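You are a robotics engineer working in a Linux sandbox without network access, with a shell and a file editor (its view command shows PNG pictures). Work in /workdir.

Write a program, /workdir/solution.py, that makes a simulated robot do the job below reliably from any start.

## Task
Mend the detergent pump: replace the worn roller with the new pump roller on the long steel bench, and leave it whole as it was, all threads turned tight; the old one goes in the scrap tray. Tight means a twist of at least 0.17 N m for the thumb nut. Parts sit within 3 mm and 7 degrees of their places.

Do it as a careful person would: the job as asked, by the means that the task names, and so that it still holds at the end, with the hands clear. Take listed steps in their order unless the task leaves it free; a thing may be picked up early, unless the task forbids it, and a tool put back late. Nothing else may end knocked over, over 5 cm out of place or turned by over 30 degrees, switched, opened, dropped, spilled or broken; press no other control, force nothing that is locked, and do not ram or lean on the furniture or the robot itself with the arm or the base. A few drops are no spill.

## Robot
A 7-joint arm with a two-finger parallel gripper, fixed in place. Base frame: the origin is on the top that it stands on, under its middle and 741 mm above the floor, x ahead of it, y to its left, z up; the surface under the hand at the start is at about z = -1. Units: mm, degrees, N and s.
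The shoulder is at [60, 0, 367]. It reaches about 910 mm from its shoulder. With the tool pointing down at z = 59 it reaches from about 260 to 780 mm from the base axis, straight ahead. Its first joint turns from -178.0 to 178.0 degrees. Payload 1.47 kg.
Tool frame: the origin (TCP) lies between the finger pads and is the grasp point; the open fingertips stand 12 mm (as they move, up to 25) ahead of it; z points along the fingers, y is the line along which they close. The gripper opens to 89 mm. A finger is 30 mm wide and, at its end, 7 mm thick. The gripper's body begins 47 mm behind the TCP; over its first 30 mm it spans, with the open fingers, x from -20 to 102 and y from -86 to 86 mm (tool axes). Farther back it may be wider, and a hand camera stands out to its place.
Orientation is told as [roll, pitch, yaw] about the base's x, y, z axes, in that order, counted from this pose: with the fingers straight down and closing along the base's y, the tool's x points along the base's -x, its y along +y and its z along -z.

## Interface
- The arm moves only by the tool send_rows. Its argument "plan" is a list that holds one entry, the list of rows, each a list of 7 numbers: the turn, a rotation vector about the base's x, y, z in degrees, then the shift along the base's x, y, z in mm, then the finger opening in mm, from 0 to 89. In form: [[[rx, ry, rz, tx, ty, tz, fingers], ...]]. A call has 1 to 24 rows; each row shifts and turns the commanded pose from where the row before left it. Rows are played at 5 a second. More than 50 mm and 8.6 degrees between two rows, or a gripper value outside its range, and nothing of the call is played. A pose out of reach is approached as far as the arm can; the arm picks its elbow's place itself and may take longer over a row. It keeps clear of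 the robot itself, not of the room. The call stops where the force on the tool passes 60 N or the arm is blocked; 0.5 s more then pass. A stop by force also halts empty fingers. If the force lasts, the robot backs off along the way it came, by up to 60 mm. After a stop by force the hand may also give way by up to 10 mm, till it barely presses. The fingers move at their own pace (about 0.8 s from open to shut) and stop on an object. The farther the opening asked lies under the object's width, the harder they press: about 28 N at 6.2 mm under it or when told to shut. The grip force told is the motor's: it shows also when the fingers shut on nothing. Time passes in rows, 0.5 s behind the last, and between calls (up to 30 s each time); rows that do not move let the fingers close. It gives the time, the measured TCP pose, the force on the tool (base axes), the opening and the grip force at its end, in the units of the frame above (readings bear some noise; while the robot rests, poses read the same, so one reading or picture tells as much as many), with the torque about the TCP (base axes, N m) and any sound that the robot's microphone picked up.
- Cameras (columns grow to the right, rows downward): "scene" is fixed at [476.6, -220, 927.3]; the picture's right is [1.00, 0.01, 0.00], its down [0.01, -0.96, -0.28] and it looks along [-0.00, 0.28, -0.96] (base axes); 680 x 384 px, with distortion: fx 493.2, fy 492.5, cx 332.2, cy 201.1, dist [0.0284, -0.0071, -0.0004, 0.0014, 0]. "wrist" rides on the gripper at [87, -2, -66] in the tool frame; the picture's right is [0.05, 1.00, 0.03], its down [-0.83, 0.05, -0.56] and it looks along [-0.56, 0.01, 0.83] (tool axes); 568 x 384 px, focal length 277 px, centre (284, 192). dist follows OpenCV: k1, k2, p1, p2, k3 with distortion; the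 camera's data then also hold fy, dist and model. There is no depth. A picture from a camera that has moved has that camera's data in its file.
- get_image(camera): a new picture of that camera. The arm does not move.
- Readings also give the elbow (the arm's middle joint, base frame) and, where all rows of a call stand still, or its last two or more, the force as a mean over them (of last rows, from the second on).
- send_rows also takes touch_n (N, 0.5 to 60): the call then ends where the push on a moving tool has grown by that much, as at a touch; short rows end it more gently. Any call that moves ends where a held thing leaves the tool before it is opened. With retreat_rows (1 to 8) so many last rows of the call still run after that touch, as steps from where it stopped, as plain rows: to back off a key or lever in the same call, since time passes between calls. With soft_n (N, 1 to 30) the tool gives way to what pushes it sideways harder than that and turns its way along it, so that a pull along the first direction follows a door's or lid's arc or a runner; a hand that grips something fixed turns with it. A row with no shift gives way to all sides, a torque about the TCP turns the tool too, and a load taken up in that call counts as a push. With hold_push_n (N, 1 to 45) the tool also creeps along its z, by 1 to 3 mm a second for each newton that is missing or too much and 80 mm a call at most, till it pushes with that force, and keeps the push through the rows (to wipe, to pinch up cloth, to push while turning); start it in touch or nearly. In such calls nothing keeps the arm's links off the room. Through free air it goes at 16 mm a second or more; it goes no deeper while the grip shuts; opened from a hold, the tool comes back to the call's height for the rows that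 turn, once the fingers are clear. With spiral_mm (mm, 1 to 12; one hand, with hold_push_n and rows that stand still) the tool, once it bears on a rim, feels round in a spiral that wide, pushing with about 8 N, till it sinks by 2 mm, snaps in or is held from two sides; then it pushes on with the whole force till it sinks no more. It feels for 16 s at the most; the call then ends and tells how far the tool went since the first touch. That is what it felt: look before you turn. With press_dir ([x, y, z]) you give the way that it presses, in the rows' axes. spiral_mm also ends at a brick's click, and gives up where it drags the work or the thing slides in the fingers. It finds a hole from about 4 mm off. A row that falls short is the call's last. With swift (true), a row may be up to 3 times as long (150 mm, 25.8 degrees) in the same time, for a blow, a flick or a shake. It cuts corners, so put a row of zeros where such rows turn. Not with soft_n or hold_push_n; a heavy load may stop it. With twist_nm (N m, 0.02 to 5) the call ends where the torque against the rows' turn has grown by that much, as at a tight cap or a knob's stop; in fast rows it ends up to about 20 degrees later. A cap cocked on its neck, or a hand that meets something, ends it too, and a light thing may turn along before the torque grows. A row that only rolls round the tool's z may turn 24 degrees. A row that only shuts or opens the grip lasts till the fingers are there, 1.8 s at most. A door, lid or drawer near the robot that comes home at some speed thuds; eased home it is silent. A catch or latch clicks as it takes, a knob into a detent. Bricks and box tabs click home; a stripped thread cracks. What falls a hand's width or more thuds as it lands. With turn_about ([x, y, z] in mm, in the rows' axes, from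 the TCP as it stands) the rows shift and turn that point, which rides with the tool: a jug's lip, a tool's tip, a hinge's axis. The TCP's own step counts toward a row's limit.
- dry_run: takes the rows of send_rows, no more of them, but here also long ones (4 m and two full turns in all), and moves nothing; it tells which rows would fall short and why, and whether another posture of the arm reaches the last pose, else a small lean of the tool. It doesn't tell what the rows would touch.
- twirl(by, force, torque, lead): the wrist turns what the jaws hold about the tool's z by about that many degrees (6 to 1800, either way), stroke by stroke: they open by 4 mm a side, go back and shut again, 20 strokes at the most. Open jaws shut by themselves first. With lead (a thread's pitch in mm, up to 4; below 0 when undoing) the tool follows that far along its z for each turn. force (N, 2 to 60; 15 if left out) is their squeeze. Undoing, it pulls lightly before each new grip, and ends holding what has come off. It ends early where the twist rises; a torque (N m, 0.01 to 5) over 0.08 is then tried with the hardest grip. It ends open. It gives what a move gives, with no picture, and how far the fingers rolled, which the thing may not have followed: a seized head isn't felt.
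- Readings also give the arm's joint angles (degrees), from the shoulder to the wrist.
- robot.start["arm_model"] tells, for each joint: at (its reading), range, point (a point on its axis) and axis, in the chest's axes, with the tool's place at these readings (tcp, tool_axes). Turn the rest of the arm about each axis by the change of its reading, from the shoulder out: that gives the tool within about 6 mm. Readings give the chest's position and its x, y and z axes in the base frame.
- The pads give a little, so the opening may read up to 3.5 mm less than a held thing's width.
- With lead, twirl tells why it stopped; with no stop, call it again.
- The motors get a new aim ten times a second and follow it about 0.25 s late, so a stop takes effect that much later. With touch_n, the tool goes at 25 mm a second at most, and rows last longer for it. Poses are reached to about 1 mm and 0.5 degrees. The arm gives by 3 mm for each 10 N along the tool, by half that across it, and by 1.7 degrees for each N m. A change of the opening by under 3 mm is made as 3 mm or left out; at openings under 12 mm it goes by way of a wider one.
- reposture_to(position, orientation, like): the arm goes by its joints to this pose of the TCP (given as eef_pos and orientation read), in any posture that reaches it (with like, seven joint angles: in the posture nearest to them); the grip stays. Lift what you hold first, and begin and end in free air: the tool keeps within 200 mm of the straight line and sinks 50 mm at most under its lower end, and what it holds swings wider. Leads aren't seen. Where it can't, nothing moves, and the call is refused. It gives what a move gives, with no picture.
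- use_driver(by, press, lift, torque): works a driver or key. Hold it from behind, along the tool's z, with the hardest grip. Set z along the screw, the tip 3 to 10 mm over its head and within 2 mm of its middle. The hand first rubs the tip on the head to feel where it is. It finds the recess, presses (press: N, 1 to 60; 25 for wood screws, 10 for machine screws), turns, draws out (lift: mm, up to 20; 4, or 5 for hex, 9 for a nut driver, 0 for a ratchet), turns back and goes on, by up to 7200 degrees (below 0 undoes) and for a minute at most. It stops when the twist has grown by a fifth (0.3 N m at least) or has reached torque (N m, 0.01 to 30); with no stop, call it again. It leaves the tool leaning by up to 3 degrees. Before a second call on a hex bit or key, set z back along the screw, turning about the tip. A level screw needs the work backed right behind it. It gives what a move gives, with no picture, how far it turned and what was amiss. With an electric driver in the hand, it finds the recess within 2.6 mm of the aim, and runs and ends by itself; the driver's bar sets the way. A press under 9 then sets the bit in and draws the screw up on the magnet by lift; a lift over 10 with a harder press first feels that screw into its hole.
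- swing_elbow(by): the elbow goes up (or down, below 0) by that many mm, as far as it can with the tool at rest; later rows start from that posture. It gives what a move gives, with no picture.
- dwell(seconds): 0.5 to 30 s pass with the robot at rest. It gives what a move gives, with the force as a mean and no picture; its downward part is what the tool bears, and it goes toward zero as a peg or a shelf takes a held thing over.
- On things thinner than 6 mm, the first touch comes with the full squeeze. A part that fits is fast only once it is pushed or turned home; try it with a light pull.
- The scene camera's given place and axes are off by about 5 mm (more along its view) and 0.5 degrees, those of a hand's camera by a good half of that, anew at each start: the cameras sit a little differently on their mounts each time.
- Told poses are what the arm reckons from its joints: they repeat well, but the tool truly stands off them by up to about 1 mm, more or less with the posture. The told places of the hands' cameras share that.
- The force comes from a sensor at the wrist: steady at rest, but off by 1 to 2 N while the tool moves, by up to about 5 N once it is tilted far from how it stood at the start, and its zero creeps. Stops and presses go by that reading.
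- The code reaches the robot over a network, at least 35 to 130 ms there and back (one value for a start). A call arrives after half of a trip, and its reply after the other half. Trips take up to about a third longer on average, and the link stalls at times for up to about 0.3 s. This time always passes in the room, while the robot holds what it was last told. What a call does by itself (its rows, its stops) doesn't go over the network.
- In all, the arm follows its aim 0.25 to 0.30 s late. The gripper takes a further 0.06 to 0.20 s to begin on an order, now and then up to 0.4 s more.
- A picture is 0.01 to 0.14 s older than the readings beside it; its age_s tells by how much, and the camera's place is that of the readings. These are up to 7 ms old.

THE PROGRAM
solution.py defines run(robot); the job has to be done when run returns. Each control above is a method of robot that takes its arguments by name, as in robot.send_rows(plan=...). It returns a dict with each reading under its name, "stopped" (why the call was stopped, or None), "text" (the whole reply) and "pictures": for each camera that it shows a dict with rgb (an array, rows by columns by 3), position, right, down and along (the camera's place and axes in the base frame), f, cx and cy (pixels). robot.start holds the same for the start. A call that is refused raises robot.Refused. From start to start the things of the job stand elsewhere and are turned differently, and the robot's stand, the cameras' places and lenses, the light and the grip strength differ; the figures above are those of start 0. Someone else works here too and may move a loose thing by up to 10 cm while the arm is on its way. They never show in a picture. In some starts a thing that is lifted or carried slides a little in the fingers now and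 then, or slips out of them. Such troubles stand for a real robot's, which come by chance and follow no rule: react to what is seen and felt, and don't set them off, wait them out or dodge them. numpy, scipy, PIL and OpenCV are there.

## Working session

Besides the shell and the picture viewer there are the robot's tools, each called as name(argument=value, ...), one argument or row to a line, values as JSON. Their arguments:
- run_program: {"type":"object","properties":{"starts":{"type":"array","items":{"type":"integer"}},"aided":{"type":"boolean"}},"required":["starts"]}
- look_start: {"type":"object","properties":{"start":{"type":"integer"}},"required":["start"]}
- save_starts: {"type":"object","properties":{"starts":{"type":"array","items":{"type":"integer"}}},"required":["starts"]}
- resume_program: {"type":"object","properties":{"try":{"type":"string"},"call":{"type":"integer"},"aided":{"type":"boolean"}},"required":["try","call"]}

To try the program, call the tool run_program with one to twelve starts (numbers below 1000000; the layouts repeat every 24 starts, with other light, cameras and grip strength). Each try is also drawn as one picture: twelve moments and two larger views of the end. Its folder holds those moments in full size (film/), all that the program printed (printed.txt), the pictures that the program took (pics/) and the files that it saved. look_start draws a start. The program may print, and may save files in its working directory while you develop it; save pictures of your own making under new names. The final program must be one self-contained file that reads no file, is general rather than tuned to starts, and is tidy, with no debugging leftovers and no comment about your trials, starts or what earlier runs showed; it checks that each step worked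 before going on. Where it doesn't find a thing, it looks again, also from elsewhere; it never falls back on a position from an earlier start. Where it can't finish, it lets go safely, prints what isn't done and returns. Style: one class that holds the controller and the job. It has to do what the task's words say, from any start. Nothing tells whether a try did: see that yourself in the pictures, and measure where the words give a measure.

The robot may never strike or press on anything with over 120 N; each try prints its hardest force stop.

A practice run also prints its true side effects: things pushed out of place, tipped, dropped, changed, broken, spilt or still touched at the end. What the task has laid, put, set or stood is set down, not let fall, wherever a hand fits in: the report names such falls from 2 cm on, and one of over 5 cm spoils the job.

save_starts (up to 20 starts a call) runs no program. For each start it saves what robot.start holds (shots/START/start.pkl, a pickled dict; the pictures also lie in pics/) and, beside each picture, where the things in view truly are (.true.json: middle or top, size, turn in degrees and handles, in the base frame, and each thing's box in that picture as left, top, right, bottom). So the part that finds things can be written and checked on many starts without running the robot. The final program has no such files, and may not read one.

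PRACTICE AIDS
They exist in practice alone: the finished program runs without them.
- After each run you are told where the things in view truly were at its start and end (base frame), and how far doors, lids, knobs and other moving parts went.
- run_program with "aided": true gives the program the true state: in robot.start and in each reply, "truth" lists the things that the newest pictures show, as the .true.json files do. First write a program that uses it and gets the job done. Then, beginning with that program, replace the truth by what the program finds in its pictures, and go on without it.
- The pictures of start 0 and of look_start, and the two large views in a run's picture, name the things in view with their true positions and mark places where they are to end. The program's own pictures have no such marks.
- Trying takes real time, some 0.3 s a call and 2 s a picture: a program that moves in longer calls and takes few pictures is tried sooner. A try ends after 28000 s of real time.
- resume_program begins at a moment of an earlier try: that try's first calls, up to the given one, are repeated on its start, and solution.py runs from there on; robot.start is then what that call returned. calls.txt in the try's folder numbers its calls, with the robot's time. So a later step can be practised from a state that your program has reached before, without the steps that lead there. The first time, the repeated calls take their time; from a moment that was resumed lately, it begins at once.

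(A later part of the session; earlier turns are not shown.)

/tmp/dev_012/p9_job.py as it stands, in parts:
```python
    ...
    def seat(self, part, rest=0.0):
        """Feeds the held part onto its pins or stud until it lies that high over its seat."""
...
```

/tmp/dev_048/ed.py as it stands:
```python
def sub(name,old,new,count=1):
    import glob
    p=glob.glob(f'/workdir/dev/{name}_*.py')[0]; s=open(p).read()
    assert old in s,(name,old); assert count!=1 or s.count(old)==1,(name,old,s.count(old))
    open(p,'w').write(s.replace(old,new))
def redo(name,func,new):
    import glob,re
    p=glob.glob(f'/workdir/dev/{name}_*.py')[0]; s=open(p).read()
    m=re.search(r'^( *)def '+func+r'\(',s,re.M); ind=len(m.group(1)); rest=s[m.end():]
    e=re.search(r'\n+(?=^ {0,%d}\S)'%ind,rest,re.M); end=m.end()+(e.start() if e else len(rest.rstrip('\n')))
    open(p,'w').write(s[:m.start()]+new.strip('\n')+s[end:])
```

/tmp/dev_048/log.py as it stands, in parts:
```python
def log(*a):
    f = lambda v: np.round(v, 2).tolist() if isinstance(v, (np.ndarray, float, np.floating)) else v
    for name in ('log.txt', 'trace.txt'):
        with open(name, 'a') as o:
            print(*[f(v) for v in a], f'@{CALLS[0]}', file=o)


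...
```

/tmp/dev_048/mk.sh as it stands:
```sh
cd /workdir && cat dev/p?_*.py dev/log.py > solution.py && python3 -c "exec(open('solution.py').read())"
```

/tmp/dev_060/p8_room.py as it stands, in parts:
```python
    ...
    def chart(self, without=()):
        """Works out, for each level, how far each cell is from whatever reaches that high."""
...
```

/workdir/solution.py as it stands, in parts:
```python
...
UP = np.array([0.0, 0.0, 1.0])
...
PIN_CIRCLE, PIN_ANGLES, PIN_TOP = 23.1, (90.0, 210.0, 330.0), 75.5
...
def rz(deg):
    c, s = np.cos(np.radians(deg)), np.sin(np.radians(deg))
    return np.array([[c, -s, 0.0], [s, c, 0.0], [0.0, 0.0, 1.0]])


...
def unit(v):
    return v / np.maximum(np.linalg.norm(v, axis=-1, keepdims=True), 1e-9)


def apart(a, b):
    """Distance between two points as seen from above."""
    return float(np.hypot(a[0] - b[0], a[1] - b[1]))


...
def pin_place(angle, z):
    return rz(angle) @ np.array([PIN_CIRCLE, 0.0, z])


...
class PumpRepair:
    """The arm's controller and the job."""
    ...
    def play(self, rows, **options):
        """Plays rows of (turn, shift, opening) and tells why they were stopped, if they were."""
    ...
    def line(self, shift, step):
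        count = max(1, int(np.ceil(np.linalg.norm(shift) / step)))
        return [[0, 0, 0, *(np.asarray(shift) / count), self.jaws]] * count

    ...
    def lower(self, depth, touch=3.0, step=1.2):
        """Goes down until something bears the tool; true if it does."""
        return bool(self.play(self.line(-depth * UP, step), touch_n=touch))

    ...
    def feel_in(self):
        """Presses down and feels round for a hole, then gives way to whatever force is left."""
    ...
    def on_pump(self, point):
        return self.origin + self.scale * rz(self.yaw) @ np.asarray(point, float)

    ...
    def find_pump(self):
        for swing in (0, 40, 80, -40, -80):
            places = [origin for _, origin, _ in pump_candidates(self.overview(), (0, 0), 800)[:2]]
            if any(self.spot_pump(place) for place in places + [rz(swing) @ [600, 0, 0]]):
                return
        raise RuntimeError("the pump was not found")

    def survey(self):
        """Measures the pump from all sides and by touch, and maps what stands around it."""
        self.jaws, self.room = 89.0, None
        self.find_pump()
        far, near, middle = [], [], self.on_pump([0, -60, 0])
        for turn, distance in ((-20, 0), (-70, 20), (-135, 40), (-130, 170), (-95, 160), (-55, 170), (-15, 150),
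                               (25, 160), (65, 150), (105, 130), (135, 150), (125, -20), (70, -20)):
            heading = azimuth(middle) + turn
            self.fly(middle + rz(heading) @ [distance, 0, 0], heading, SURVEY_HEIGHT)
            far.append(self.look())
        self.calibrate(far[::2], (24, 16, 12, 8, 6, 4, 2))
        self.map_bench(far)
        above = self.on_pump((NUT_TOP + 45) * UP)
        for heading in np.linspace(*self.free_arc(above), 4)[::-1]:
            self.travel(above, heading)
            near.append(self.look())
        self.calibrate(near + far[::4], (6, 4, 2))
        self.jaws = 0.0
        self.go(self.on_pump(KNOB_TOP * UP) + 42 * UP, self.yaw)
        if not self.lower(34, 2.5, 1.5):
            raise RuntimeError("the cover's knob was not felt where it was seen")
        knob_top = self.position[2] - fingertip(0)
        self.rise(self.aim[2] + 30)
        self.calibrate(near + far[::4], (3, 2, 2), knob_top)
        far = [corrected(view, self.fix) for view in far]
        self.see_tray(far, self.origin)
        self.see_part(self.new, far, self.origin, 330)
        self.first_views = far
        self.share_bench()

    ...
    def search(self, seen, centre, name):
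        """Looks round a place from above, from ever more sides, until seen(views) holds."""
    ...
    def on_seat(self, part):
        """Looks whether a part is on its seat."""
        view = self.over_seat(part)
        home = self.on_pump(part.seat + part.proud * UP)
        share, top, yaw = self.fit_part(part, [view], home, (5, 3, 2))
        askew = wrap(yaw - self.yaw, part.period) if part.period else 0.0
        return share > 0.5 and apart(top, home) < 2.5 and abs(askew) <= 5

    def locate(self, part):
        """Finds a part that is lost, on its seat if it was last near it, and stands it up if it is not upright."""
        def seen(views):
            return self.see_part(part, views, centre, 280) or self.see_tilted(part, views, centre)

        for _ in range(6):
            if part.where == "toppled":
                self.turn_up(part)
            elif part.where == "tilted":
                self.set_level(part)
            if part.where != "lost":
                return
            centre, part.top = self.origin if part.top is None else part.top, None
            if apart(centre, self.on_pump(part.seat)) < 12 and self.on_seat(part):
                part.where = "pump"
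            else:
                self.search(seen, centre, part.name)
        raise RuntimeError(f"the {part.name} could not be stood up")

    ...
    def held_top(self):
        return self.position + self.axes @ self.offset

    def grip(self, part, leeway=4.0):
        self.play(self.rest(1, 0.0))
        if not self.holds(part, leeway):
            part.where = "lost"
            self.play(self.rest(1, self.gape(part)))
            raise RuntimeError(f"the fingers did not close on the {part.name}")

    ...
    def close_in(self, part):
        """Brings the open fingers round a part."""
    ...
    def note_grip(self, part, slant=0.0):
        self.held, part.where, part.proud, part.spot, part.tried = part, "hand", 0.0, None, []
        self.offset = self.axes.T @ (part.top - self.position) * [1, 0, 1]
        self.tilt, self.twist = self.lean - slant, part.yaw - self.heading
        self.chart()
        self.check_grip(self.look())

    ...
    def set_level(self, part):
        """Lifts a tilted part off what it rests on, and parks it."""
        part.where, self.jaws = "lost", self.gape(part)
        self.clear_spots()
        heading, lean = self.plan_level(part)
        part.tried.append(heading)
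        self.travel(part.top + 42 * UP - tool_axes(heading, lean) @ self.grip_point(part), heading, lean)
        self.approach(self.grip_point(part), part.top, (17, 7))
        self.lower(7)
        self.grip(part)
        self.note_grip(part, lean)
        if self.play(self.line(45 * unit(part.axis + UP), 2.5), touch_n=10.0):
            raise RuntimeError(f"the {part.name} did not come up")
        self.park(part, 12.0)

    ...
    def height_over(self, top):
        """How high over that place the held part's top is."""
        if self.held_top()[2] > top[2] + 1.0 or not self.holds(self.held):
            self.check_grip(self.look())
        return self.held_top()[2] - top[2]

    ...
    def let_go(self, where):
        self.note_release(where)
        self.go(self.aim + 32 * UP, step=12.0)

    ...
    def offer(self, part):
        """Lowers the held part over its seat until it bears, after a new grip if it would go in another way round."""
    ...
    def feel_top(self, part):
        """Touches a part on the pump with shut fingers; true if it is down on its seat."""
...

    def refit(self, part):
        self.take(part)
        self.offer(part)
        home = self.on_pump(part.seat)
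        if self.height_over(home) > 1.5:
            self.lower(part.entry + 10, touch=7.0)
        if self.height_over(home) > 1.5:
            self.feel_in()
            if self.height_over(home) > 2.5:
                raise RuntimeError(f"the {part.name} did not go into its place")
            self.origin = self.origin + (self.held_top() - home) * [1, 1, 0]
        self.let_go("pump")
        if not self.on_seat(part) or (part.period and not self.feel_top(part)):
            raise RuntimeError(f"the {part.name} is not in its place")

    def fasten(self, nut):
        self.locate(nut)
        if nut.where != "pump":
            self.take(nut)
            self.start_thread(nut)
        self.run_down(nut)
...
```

```bash
cd /workdir && python3 - <<'E'
exec(open('/workdir/dev/ed.py').read())
sub('p9','''        """Looks whether a part is on its seat."""''','''        """Looks whether a part is on its seat; if not, it counts as lost."""''')
sub('p9','''        return share > 0.5 and apart(top, home) < 2.5 and abs(askew) <= 5
''','''        part.where = "pump" if share > 0.5 and apart(top, home) < 2.5 and abs(askew) <= 5 else "lost"
        return part.where == "pump"
''')
sub('p9','''            if apart(centre, self.on_pump(part.seat)) < 12 and self.on_seat(part):
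                part.where = "pump"
            else:
                self.search(seen, centre, part.name)
''','''            if apart(centre, self.on_pump(part.seat)) > 12 or not self.on_seat(part):
                self.search(seen, centre, part.name)
''')
sub('p9','''            self.find_pump()
            self.chart()
        raise RuntimeError("the pump could not be made out")
''','''            self.find_pump()
            self.chart()
        if part.where == "pump":
            part.where, part.top = "lost", self.on_pump(part.seat)
        raise RuntimeError("the pump could not be made out")
''')
redo('p9','take','''
    def lift(self, shift, touch=30.0):
        if self.play(self.line(shift, 2.5), touch_n=touch):
            raise RuntimeError(f"the {self.held.name} did not come up")

    def take(self, part):
        self.close_in(part)
        self.grip(part)
        height = part.entry + 5 if part.where == "pump" else 10
        self.note_grip(part)
        self.lift(height * UP)
''')
sub('p9','''        if self.play(self.line(45 * unit(part.axis + UP), 2.5), touch_n=10.0):
            raise RuntimeError(f"the {part.name} did not come up")
''','''        self.lift(45 * unit(part.axis + UP), 10.0)
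''')
redo('p9','refit','''
    def refit(self, part):
        """Seats a part. If it stops short: a second aim, then a firmer push, then feeling round."""
        self.take(part)
        self.offer(part)
        if self.height_over(self.on_pump(part.seat)) > 1.5:
            self.lift((part.entry + 5) * UP)
            self.offer(part)
        home = self.on_pump(part.seat)
        if self.height_over(home) > 1.5:
            self.lower(part.entry + 10, touch=7.0)
        if self.height_over(home) > 1.5:
            self.feel_in()
            if self.height_over(home) > 2.5 or apart(self.held_top(), home) > 4.5:
                raise RuntimeError(f"the {part.name} did not go into its place")
            self.origin = self.origin + (self.held_top() - home) * [1, 1, 0]
        self.let_go("pump")
        if not self.on_seat(part) or (part.period and not self.feel_top(part)):
            raise RuntimeError(f"the {part.name} is not in its place")
''')
E
grep -n "def chart" -A32 dev/p8_room.py
cat > dev/test_mis.py <<'E'


_refit, _offer, _check = PumpRepair.refit, PumpRepair.offer, PumpRepair.check_grip
DONE = set()


def misplace(self, part):
    if part is self.retainer and 'pin' not in DONE:
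        DONE.add('pin')
        self.take(part)
        o, y, follow = self.origin.copy(), self.yaw, self.follow_pump
        k = int(abs(o[0]) * 10) % 6

        def fake(view):
            self.origin, self.yaw = o, y
            ok = follow(view)
            pin, a = self.on_pump(pin_place(PIN_ANGLES[k % 3], 0)), (17, -17)[k // 3]
            self.origin = pin + rz(a) @ (self.origin - pin)
            self.yaw += a
            return ok
        self.follow_pump = fake
        _offer(self, part)
        del self.follow_pump
        self.let_go("pump")
        self.origin, self.yaw = o, y
        log('TEST misplaced')
        if not self.on_seat(part):
            raise RuntimeError('test: not in place')
    return _refit(self, part)


def misaim(self, part):
    if part.name in DONE or part.name == 'thumb nut':
        return _offer(self, part)
    DONE.add(part.name)

    def wrong(view):
        ok = _check(self, view)
        self.twist += 8
        self.offset = self.offset + [0 if part.period else 2.5, 0, 0]
        return ok
    self.check_grip = wrong
    log('TEST misaim', part.name)
    try:
        _offer(self, part)
    finally:
        del self.check_grip


PumpRepair.refit, PumpRepair.offer = misplace, misaim
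E
sh dev/mk.sh && cat dev/test_mis.py >> solution.py && python3 -c "exec(open('solution.py').read())"
```

```text
28:    def chart(self, without=()):
29-        """Works out, for each level, how far each cell is from whatever reaches that high."""
30-        heights = self.relief.copy()
31-
32-        def stamp(cells, height):
33-            heights[cells] = np.maximum(heights[cells], height)
34-
35-        stamp(self.pump_cells(0), BASE_HIGH[2] * self.scale)
36-        for x in (NOZZLE_X, -NOZZLE_X):
37-            stamp(self.cells_near(self.on_pump([x, NOZZLE_Y, 0]), NOZZLE_RADIUS), NOZZLE_TOP)
38-        for x, radius, top in ((0, COVER_RADIUS, KNOB_TOP - KNOB_HEIGHT), (0, KNOB_RADIUS, KNOB_TOP),
39-                               (STUD_X, NUT_RADIUS, NUT_TOP), (-STUD_X, NUT_RADIUS, NUT_TOP)):
40-            if self.cover.where != "pump":
41-                top = STUD_TOP if x else HUB_TOP
42-            stamp(self.cells_near(self.on_pump([x, 0, 0]), radius * self.scale), top * self.scale)
43-        if self.tray is not None:
44-            across = np.abs((self.grid - self.tray[0]) @ rz(self.tray[1]))[..., :2]
45-            heights[np.all(across - 10 < TRAY_HALF, 2) & (heights < 80) & ~self.pump_cells(0)] = BARE
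46-            stamp(np.all(across < TRAY_HALF, 2) & np.any(across + 5 > TRAY_HALF, 2), TRAY_HEIGHT)
47-        for part in self.parts:
48-            if (part.where == "bench" or part.spot is not None) and not any(part is other for other in without):
49-                place, yaw = (part.top, part.yaw) if part.where == "bench" else part.spot
50-                for x, y, radius in part.discs:
51-                    stamp(self.cells_near(place + rz(yaw) @ [x, y, 0], radius), place[2] - self.origin[2])
52-        self.room = []
53-        for level in LEVELS:
54-            taken = ndimage.binary_fill_holes(heights >= level) if level > 45 else heights >= level
55-            taken[0, 0] = True
56-            self.room.append(CELL * (ndimage.distance_transform_edt(~taken) - ndimage.distance_transform_edt(taken)))
57-        self.room = np.minimum.accumulate(np.array(self.room)[::-1])[::-1]
58-        self.heights = heights
59-
60-    def room_at(self, points):
```

run_program(
  starts=[144010,144003,144005,144018],
  aided=true,
)

```text
start 144010: the program ran to its end; ended at 1060 s after 680 calls; force stops 0; side effects: none; picture: runs/062_start144010/film.png
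truly, at the start (base frame, mm): pump roller middle [212.0, 457.0, 50.0], turned 50.0 degrees; pump roller middle [198.0, 496.0, 50.0], turned 50.0 degrees; roller retainer middle [211.0, 485.0, 70.0], turned 50.0 degrees; pump cover middle [216.0, 481.0, 69.0], turned 50.0 degrees; thumb nut middle [177.0, 434.0, 98.0], turned -33.0 degrees; thumb nut middle [255.0, 528.0, 98.0], turned 34.0 degrees; worn roller middle [238.0, 489.0, 50.0], turned 50.0 degrees; scrap tray top [262.0, 625.0, -6.0], turned 71.0 degrees; carbon cartridge middle [298.0, 283.0, 103.0], turned -17.0 degrees; detergent pump middle [224.0, 474.0, 42.0], turned 50.0 degrees; pizza box left front ear middle [538.0, 534.0, -8.0], turned to 0.0 degrees (shut 90.0, open 0.0); pizza box left side middle [457.0, 608.0, -8.0], turned to 0.0 degrees (shut 90.0, open 0.0); scrap tray middle [262.0, 625.0, 4.0], turned 71.0 degrees; pizza box left back ear middle [378.0, 680.0, -8.0], turned to 0.0 degrees (shut 90.0, open 0.0); pizza box front wall middle [607.0, 610.0, -8.0], turned to -0.0 degrees (shut 90.0, open 0.0); pizza box wall top middle [623.0, 595.0, -8.0], turned to 0.0 degrees (shut 90.0, open 0.0)
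truly, at the end (base frame, mm): pump roller middle [213.0, 458.0, 50.0], turned 50.0 degrees; pump roller middle [239.0, 489.0, 50.0], turned 92.0 degrees; pump roller middle [199.0, 496.0, 50.0], turned 50.0 degrees; roller retainer middle [223.0, 483.0, 70.0], turned -70.0 degrees; pump cover middle [217.0, 480.0, 69.0], turned 50.0 degrees; thumb nut middle [177.0, 434.0, 96.0], turned -45.0 degrees; thumb nut middle [257.0, 527.0, 96.0], turned 44.0 degrees; worn roller middle [263.0, 625.0, 6.0], turned 72.0 degrees; scrap tray top [262.0, 625.0, -6.0], turned 71.0 degrees; detergent pump middle [225.0, 474.0, 42.0], turned 50.0 degrees; carbon cartridge middle [298.0, 283.0, 103.0], turned -17.0 degrees; scrap tray middle [262.0, 625.0, 4.0], turned 71.0 degrees; leaflet middle [30.0, 644.0, 123.0], turned 47.0 degrees; pizza box left back ear middle [378.0, 680.0, -8.0], turned to 0.0 degrees (shut 90.0, open 0.0); pizza box left side middle [457.0, 608.0, -8.0], turned to 0.0 degrees (shut 90.0, open 0.0); pizza box left lid wing middle [306.0, 759.0, -8.0], turned to 0.0 degrees (shut 90.0, open 0.0)
truly, parts that move: pizza box left front ear turns from 90 (shut) to 0 (open) degrees: 0 at the start, 0 to 0 on the way, 0 at the end; pizza box left side turns from 90 (shut) to 0 (open) degrees: 0 at the start, 0 to 0 on the way, 0 at the end; pizza box left back ear turns from 90 (shut) to 0 (open) degrees: 0 at the start, 0 to 0 on the way, 0 at the end; pizza box front wall turns from 90 (shut) to 0 (open) degrees: -0 at the start, -0 to -0 on the way, -0 at the end; pizza box wall top turns from 90 (shut) to 0 (open) degrees: 0 at the start, 0 to 0 on the way, 0 at the end; pizza box left lid wing turns from 90 (shut) to 0 (open) degrees: 0 at the start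, 0 to 0 on the way, 0 at the end; pizza box back wall turns from 90 (shut) to 0 (open) degrees: -0 at the start, -0 to -0 on the way, -0 at the end; pizza box lid turns from 90 (shut) to 0 (open) degrees: 0 at the start, 0 to 0 on the way, 0 at the end

start 144003: the program ran to its end; ended at 926 s after 577 calls; force stops 0; side effects: none; picture: runs/062_start144003/film.png
truly, at the start (base frame, mm): pump roller middle [154.0, 572.0, 57.0], turned 46.0 degrees; pump roller middle [240.0, 428.0, 10.0], turned 179.0 degrees; pump roller middle [143.0, 612.0, 57.0], turned 46.0 degrees; roller retainer middle [156.0, 599.0, 78.0], turned 46.0 degrees; pump cover middle [160.0, 595.0, 77.0], turned 46.0 degrees; thumb nut middle [117.0, 551.0, 105.0], turned -94.0 degrees; thumb nut middle [203.0, 639.0, 105.0], turned 108.0 degrees; worn roller middle [183.0, 602.0, 57.0], turned 46.0 degrees; scrap tray top [246.0, 731.0, 2.0], turned -171.0 degrees
truly, at the end (base frame, mm): pump roller middle [154.0, 572.0, 57.0], turned 46.0 degrees; pump roller middle [183.0, 602.0, 57.0], turned 49.0 degrees; pump roller middle [143.0, 612.0, 57.0], turned 46.0 degrees; roller retainer middle [156.0, 600.0, 78.0], turned 46.0 degrees; pump cover middle [161.0, 595.0, 77.0], turned 46.0 degrees; thumb nut middle [117.0, 551.0, 104.0], turned 120.0 degrees; thumb nut middle [203.0, 639.0, 104.0], turned 73.0 degrees; worn roller middle [262.0, 741.0, 14.0], turned 32.0 degrees; scrap tray top [247.0, 731.0, 2.0], turned -171.0 degrees; detergent pump middle [168.0, 587.0, 50.0], turned 46.0 degrees; leaflet middle [-3.0, 707.0, 130.0], turned 55.0 degrees; scrap tray middle [247.0, 731.0, 12.0], turned -171.0 degrees; pizza box left back ear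 middle [338.0, 790.0, -1.0], turned to 0.0 degrees (shut 90.0, open 0.0); pizza box left lid wing middle [255.0, 858.0, -1.0], turned to 0.0 degrees (shut 90.0, open 0.0); pizza box left side middle [426.0, 728.0, -1.0], turned to 0.0 degrees (shut 90.0, open 0.0); pivot pin middle [-41.0, 442.0, 4.0], turned -35.0 degrees
truly, parts that move: pizza box left front ear turns from 90 (shut) to 0 (open) degrees: 0 at the start, 0 to 0 on the way, 0 at the end; pizza box left side turns from 90 (shut) to 0 (open) degrees: 0 at the start, 0 to 0 on the way, 0 at the end; pizza box left back ear turns from 90 (shut) to 0 (open) degrees: 0 at the start, 0 to 0 on the way, 0 at the end; pizza box left lid wing turns from 90 (shut) to 0 (open) degrees: 0 at the start, 0 to 0 on the way, 0 at the end; pizza box back wall turns from 90 (shut) to 0 (open) degrees: -0 at the start, -0 to -0 on the way, -0 at the end; pizza box lid turns from 90 (shut) to 0 (open) degrees: 0 at the start, 0 to 0 on the way, 0 at the end

start 144005: the program ran to its end; ended at 1140 s after 690 calls; force stops 0; side effects: none; picture: runs/062_start144005/film.png
truly, at the start (base frame, mm): pump roller middle [299.0, -552.0, 51.0], turned -73.0 degrees; pump roller middle [311.0, -591.0, 51.0], turned -73.0 degrees; pump roller middle [236.0, -408.0, 3.0], turned 74.0 degrees; roller retainer middle [322.0, -566.0, 71.0], turned -73.0 degrees; pump cover middle [316.0, -568.0, 70.0], turned -73.0 degrees; thumb nut middle [299.0, -509.0, 99.0], turned -128.0 degrees; thumb nut middle [334.0, -627.0, 98.0], turned -73.0 degrees; worn roller middle [339.0, -561.0, 51.0], turned -73.0 degrees; scrap tray top [261.0, -721.0, -5.0], turned -96.0 degrees; kitchen roll middle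 [45.0, -432.0, 106.0], turned -136.0 degrees; pivot pin middle [327.0, -312.0, -2.0], turned -171.0 degrees; draw lever middle [268.0, -272.0, 23.0], turned -78.0 degrees; detergent pump middle [306.0, -571.0, 43.0], turned -73.0 degrees; draw lever middle [361.0, -245.0, 23.0], turned -59.0 degrees; leaflet middle [513.0, -526.0, 124.0], turned -78.0 degrees; draw lever middle [428.0, -225.0, 23.0], turned -54.0 degrees
truly, at the end (base frame, mm): pump roller middle [299.0, -551.0, 51.0], turned -73.0 degrees; pump roller middle [311.0, -591.0, 51.0], turned -73.0 degrees; pump roller middle [339.0, -561.0, 51.0], turned 13.0 degrees; roller retainer middle [322.0, -566.0, 71.0], turned -73.0 degrees; pump cover middle [316.0, -567.0, 70.0], turned 107.0 degrees; thumb nut middle [299.0, -509.0, 98.0], turned -84.0 degrees; thumb nut middle [334.0, -627.0, 98.0], turned -67.0 degrees; worn roller middle [261.0, -722.0, 7.0], turned -85.0 degrees; scrap tray top [261.0, -721.0, -5.0], turned -96.0 degrees; detergent pump middle [306.0, -571.0, 43.0], turned -73.0 degrees; leaflet middle [513.0, -526.0, 124.0], turned -78.0 degrees; scrap tray middle [261.0, -721.0, 5.0], turned -96.0 degrees; dish soap bottle middle [34.0, -595.0, 121.0], turned -59.0 degrees; kitchen roll middle [45.0, -432.0, 106.0], turned -136.0 degrees; pizza box left back ear middle [341.0, -831.0, -7.0], turned to 0.0 degrees (shut 90.0, open 0.0); pizza box left lid wing middle [447.0, -817.0, -7.0], turned to 0.0 degrees (shut 90.0, open 0.0)
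truly, parts that move: pizza box left back ear turns from 90 (shut) to 0 (open) degrees: 0 at the start, 0 to 0 on the way, 0 at the end; pizza box left lid wing turns from 90 (shut) to 0 (open) degrees: 0 at the start, 0 to 0 on the way, 0 at the end; pizza box left side turns from 90 (shut) to 0 (open) degrees: 0 at the start, 0 to 0 on the way, 0 at the end; pizza box left front ear turns from 90 (shut) to 0 (open) degrees: 0 at the start, 0 to 0 on the way, 0 at the end

start 144018: the program ran to its end; ended at 1017 s after 620 calls; force stops 0; side effects: none; picture: runs/062_start144018/film.png
truly, at the start (base frame, mm): pump roller middle [479.0, -375.0, 52.0], turned -65.0 degrees; pump roller middle [496.0, -412.0, 52.0], turned -65.0 degrees; pump roller middle [360.0, -308.0, 4.0], turned -121.0 degrees; roller retainer middle [504.0, -386.0, 72.0], turned -65.0 degrees; pump cover middle [498.0, -389.0, 71.0], turned -65.0 degrees; thumb nut middle [473.0, -333.0, 100.0], turned 163.0 degrees; thumb nut middle [524.0, -445.0, 100.0], turned 177.0 degrees; worn roller middle [520.0, -379.0, 52.0], turned -65.0 degrees; scrap tray top [593.0, -536.0, -4.0], turned 179.0 degrees; sanitiser bottle middle [234.0, -390.0, 127.0], turned 1.0 degrees; kitchen roll middle [328.0, -552.0, 107.0], turned 157.0 degrees
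truly, at the end (base frame, mm): pump roller middle [479.0, -373.0, 52.0], turned -66.0 degrees; pump roller middle [495.0, -412.0, 52.0], turned -66.0 degrees; pump roller middle [520.0, -378.0, 52.0], turned -141.0 degrees; roller retainer middle [503.0, -386.0, 72.0], turned -66.0 degrees; pump cover middle [498.0, -388.0, 71.0], turned -67.0 degrees; thumb nut middle [473.0, -331.0, 98.0], turned -119.0 degrees; thumb nut middle [523.0, -444.0, 98.0], turned -96.0 degrees; worn roller middle [591.0, -538.0, 8.0], turned -16.0 degrees; scrap tray top [593.0, -536.0, -4.0], turned 179.0 degrees; kitchen roll middle [328.0, -552.0, 107.0], turned 157.0 degrees; detergent pump middle [488.0, -392.0, 44.0], turned -66.0 degrees; scrap tray middle [593.0, -536.0, 6.0], turned 179.0 degrees; leaflet middle [712.0, -251.0, 125.0], turned -55.0 degrees; sanitiser bottle middle [234.0, -390.0, 127.0], turned 1.0 degrees; pizza box left back ear middle [651.0, -617.0, -6.0], turned to 0.0 degrees (shut 90.0, open 0.0); pizza box left side middle [563.0, -679.0, -6.0], turned to 0.0 degrees (shut 90.0, open 0.0)
truly, parts that move: pizza box left back ear turns from 90 (shut) to 0 (open) degrees: 0 at the start, 0 to 0 on the way, 0 at the end; pizza box left side turns from 90 (shut) to 0 (open) degrees: 0 at the start, 0 to 0 on the way, 0 at the end; pizza box left lid wing turns from 90 (shut) to 0 (open) degrees: 0 at the start, 0 to 0 on the way, 0 at the end; pizza box lid turns from 90 (shut) to 0 (open) degrees: 0 at the start, 0 to 0 on the way, 0 at the end; pizza box left front ear turns from 90 (shut) to 0 (open) degrees: 0 at the start, 0 to 0 on the way, 0 at the end; pizza box back wall turns from 90 (shut) to 0 (open) degrees: -0 at the start, -0 to -0 on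 the way, -0 at the end
```

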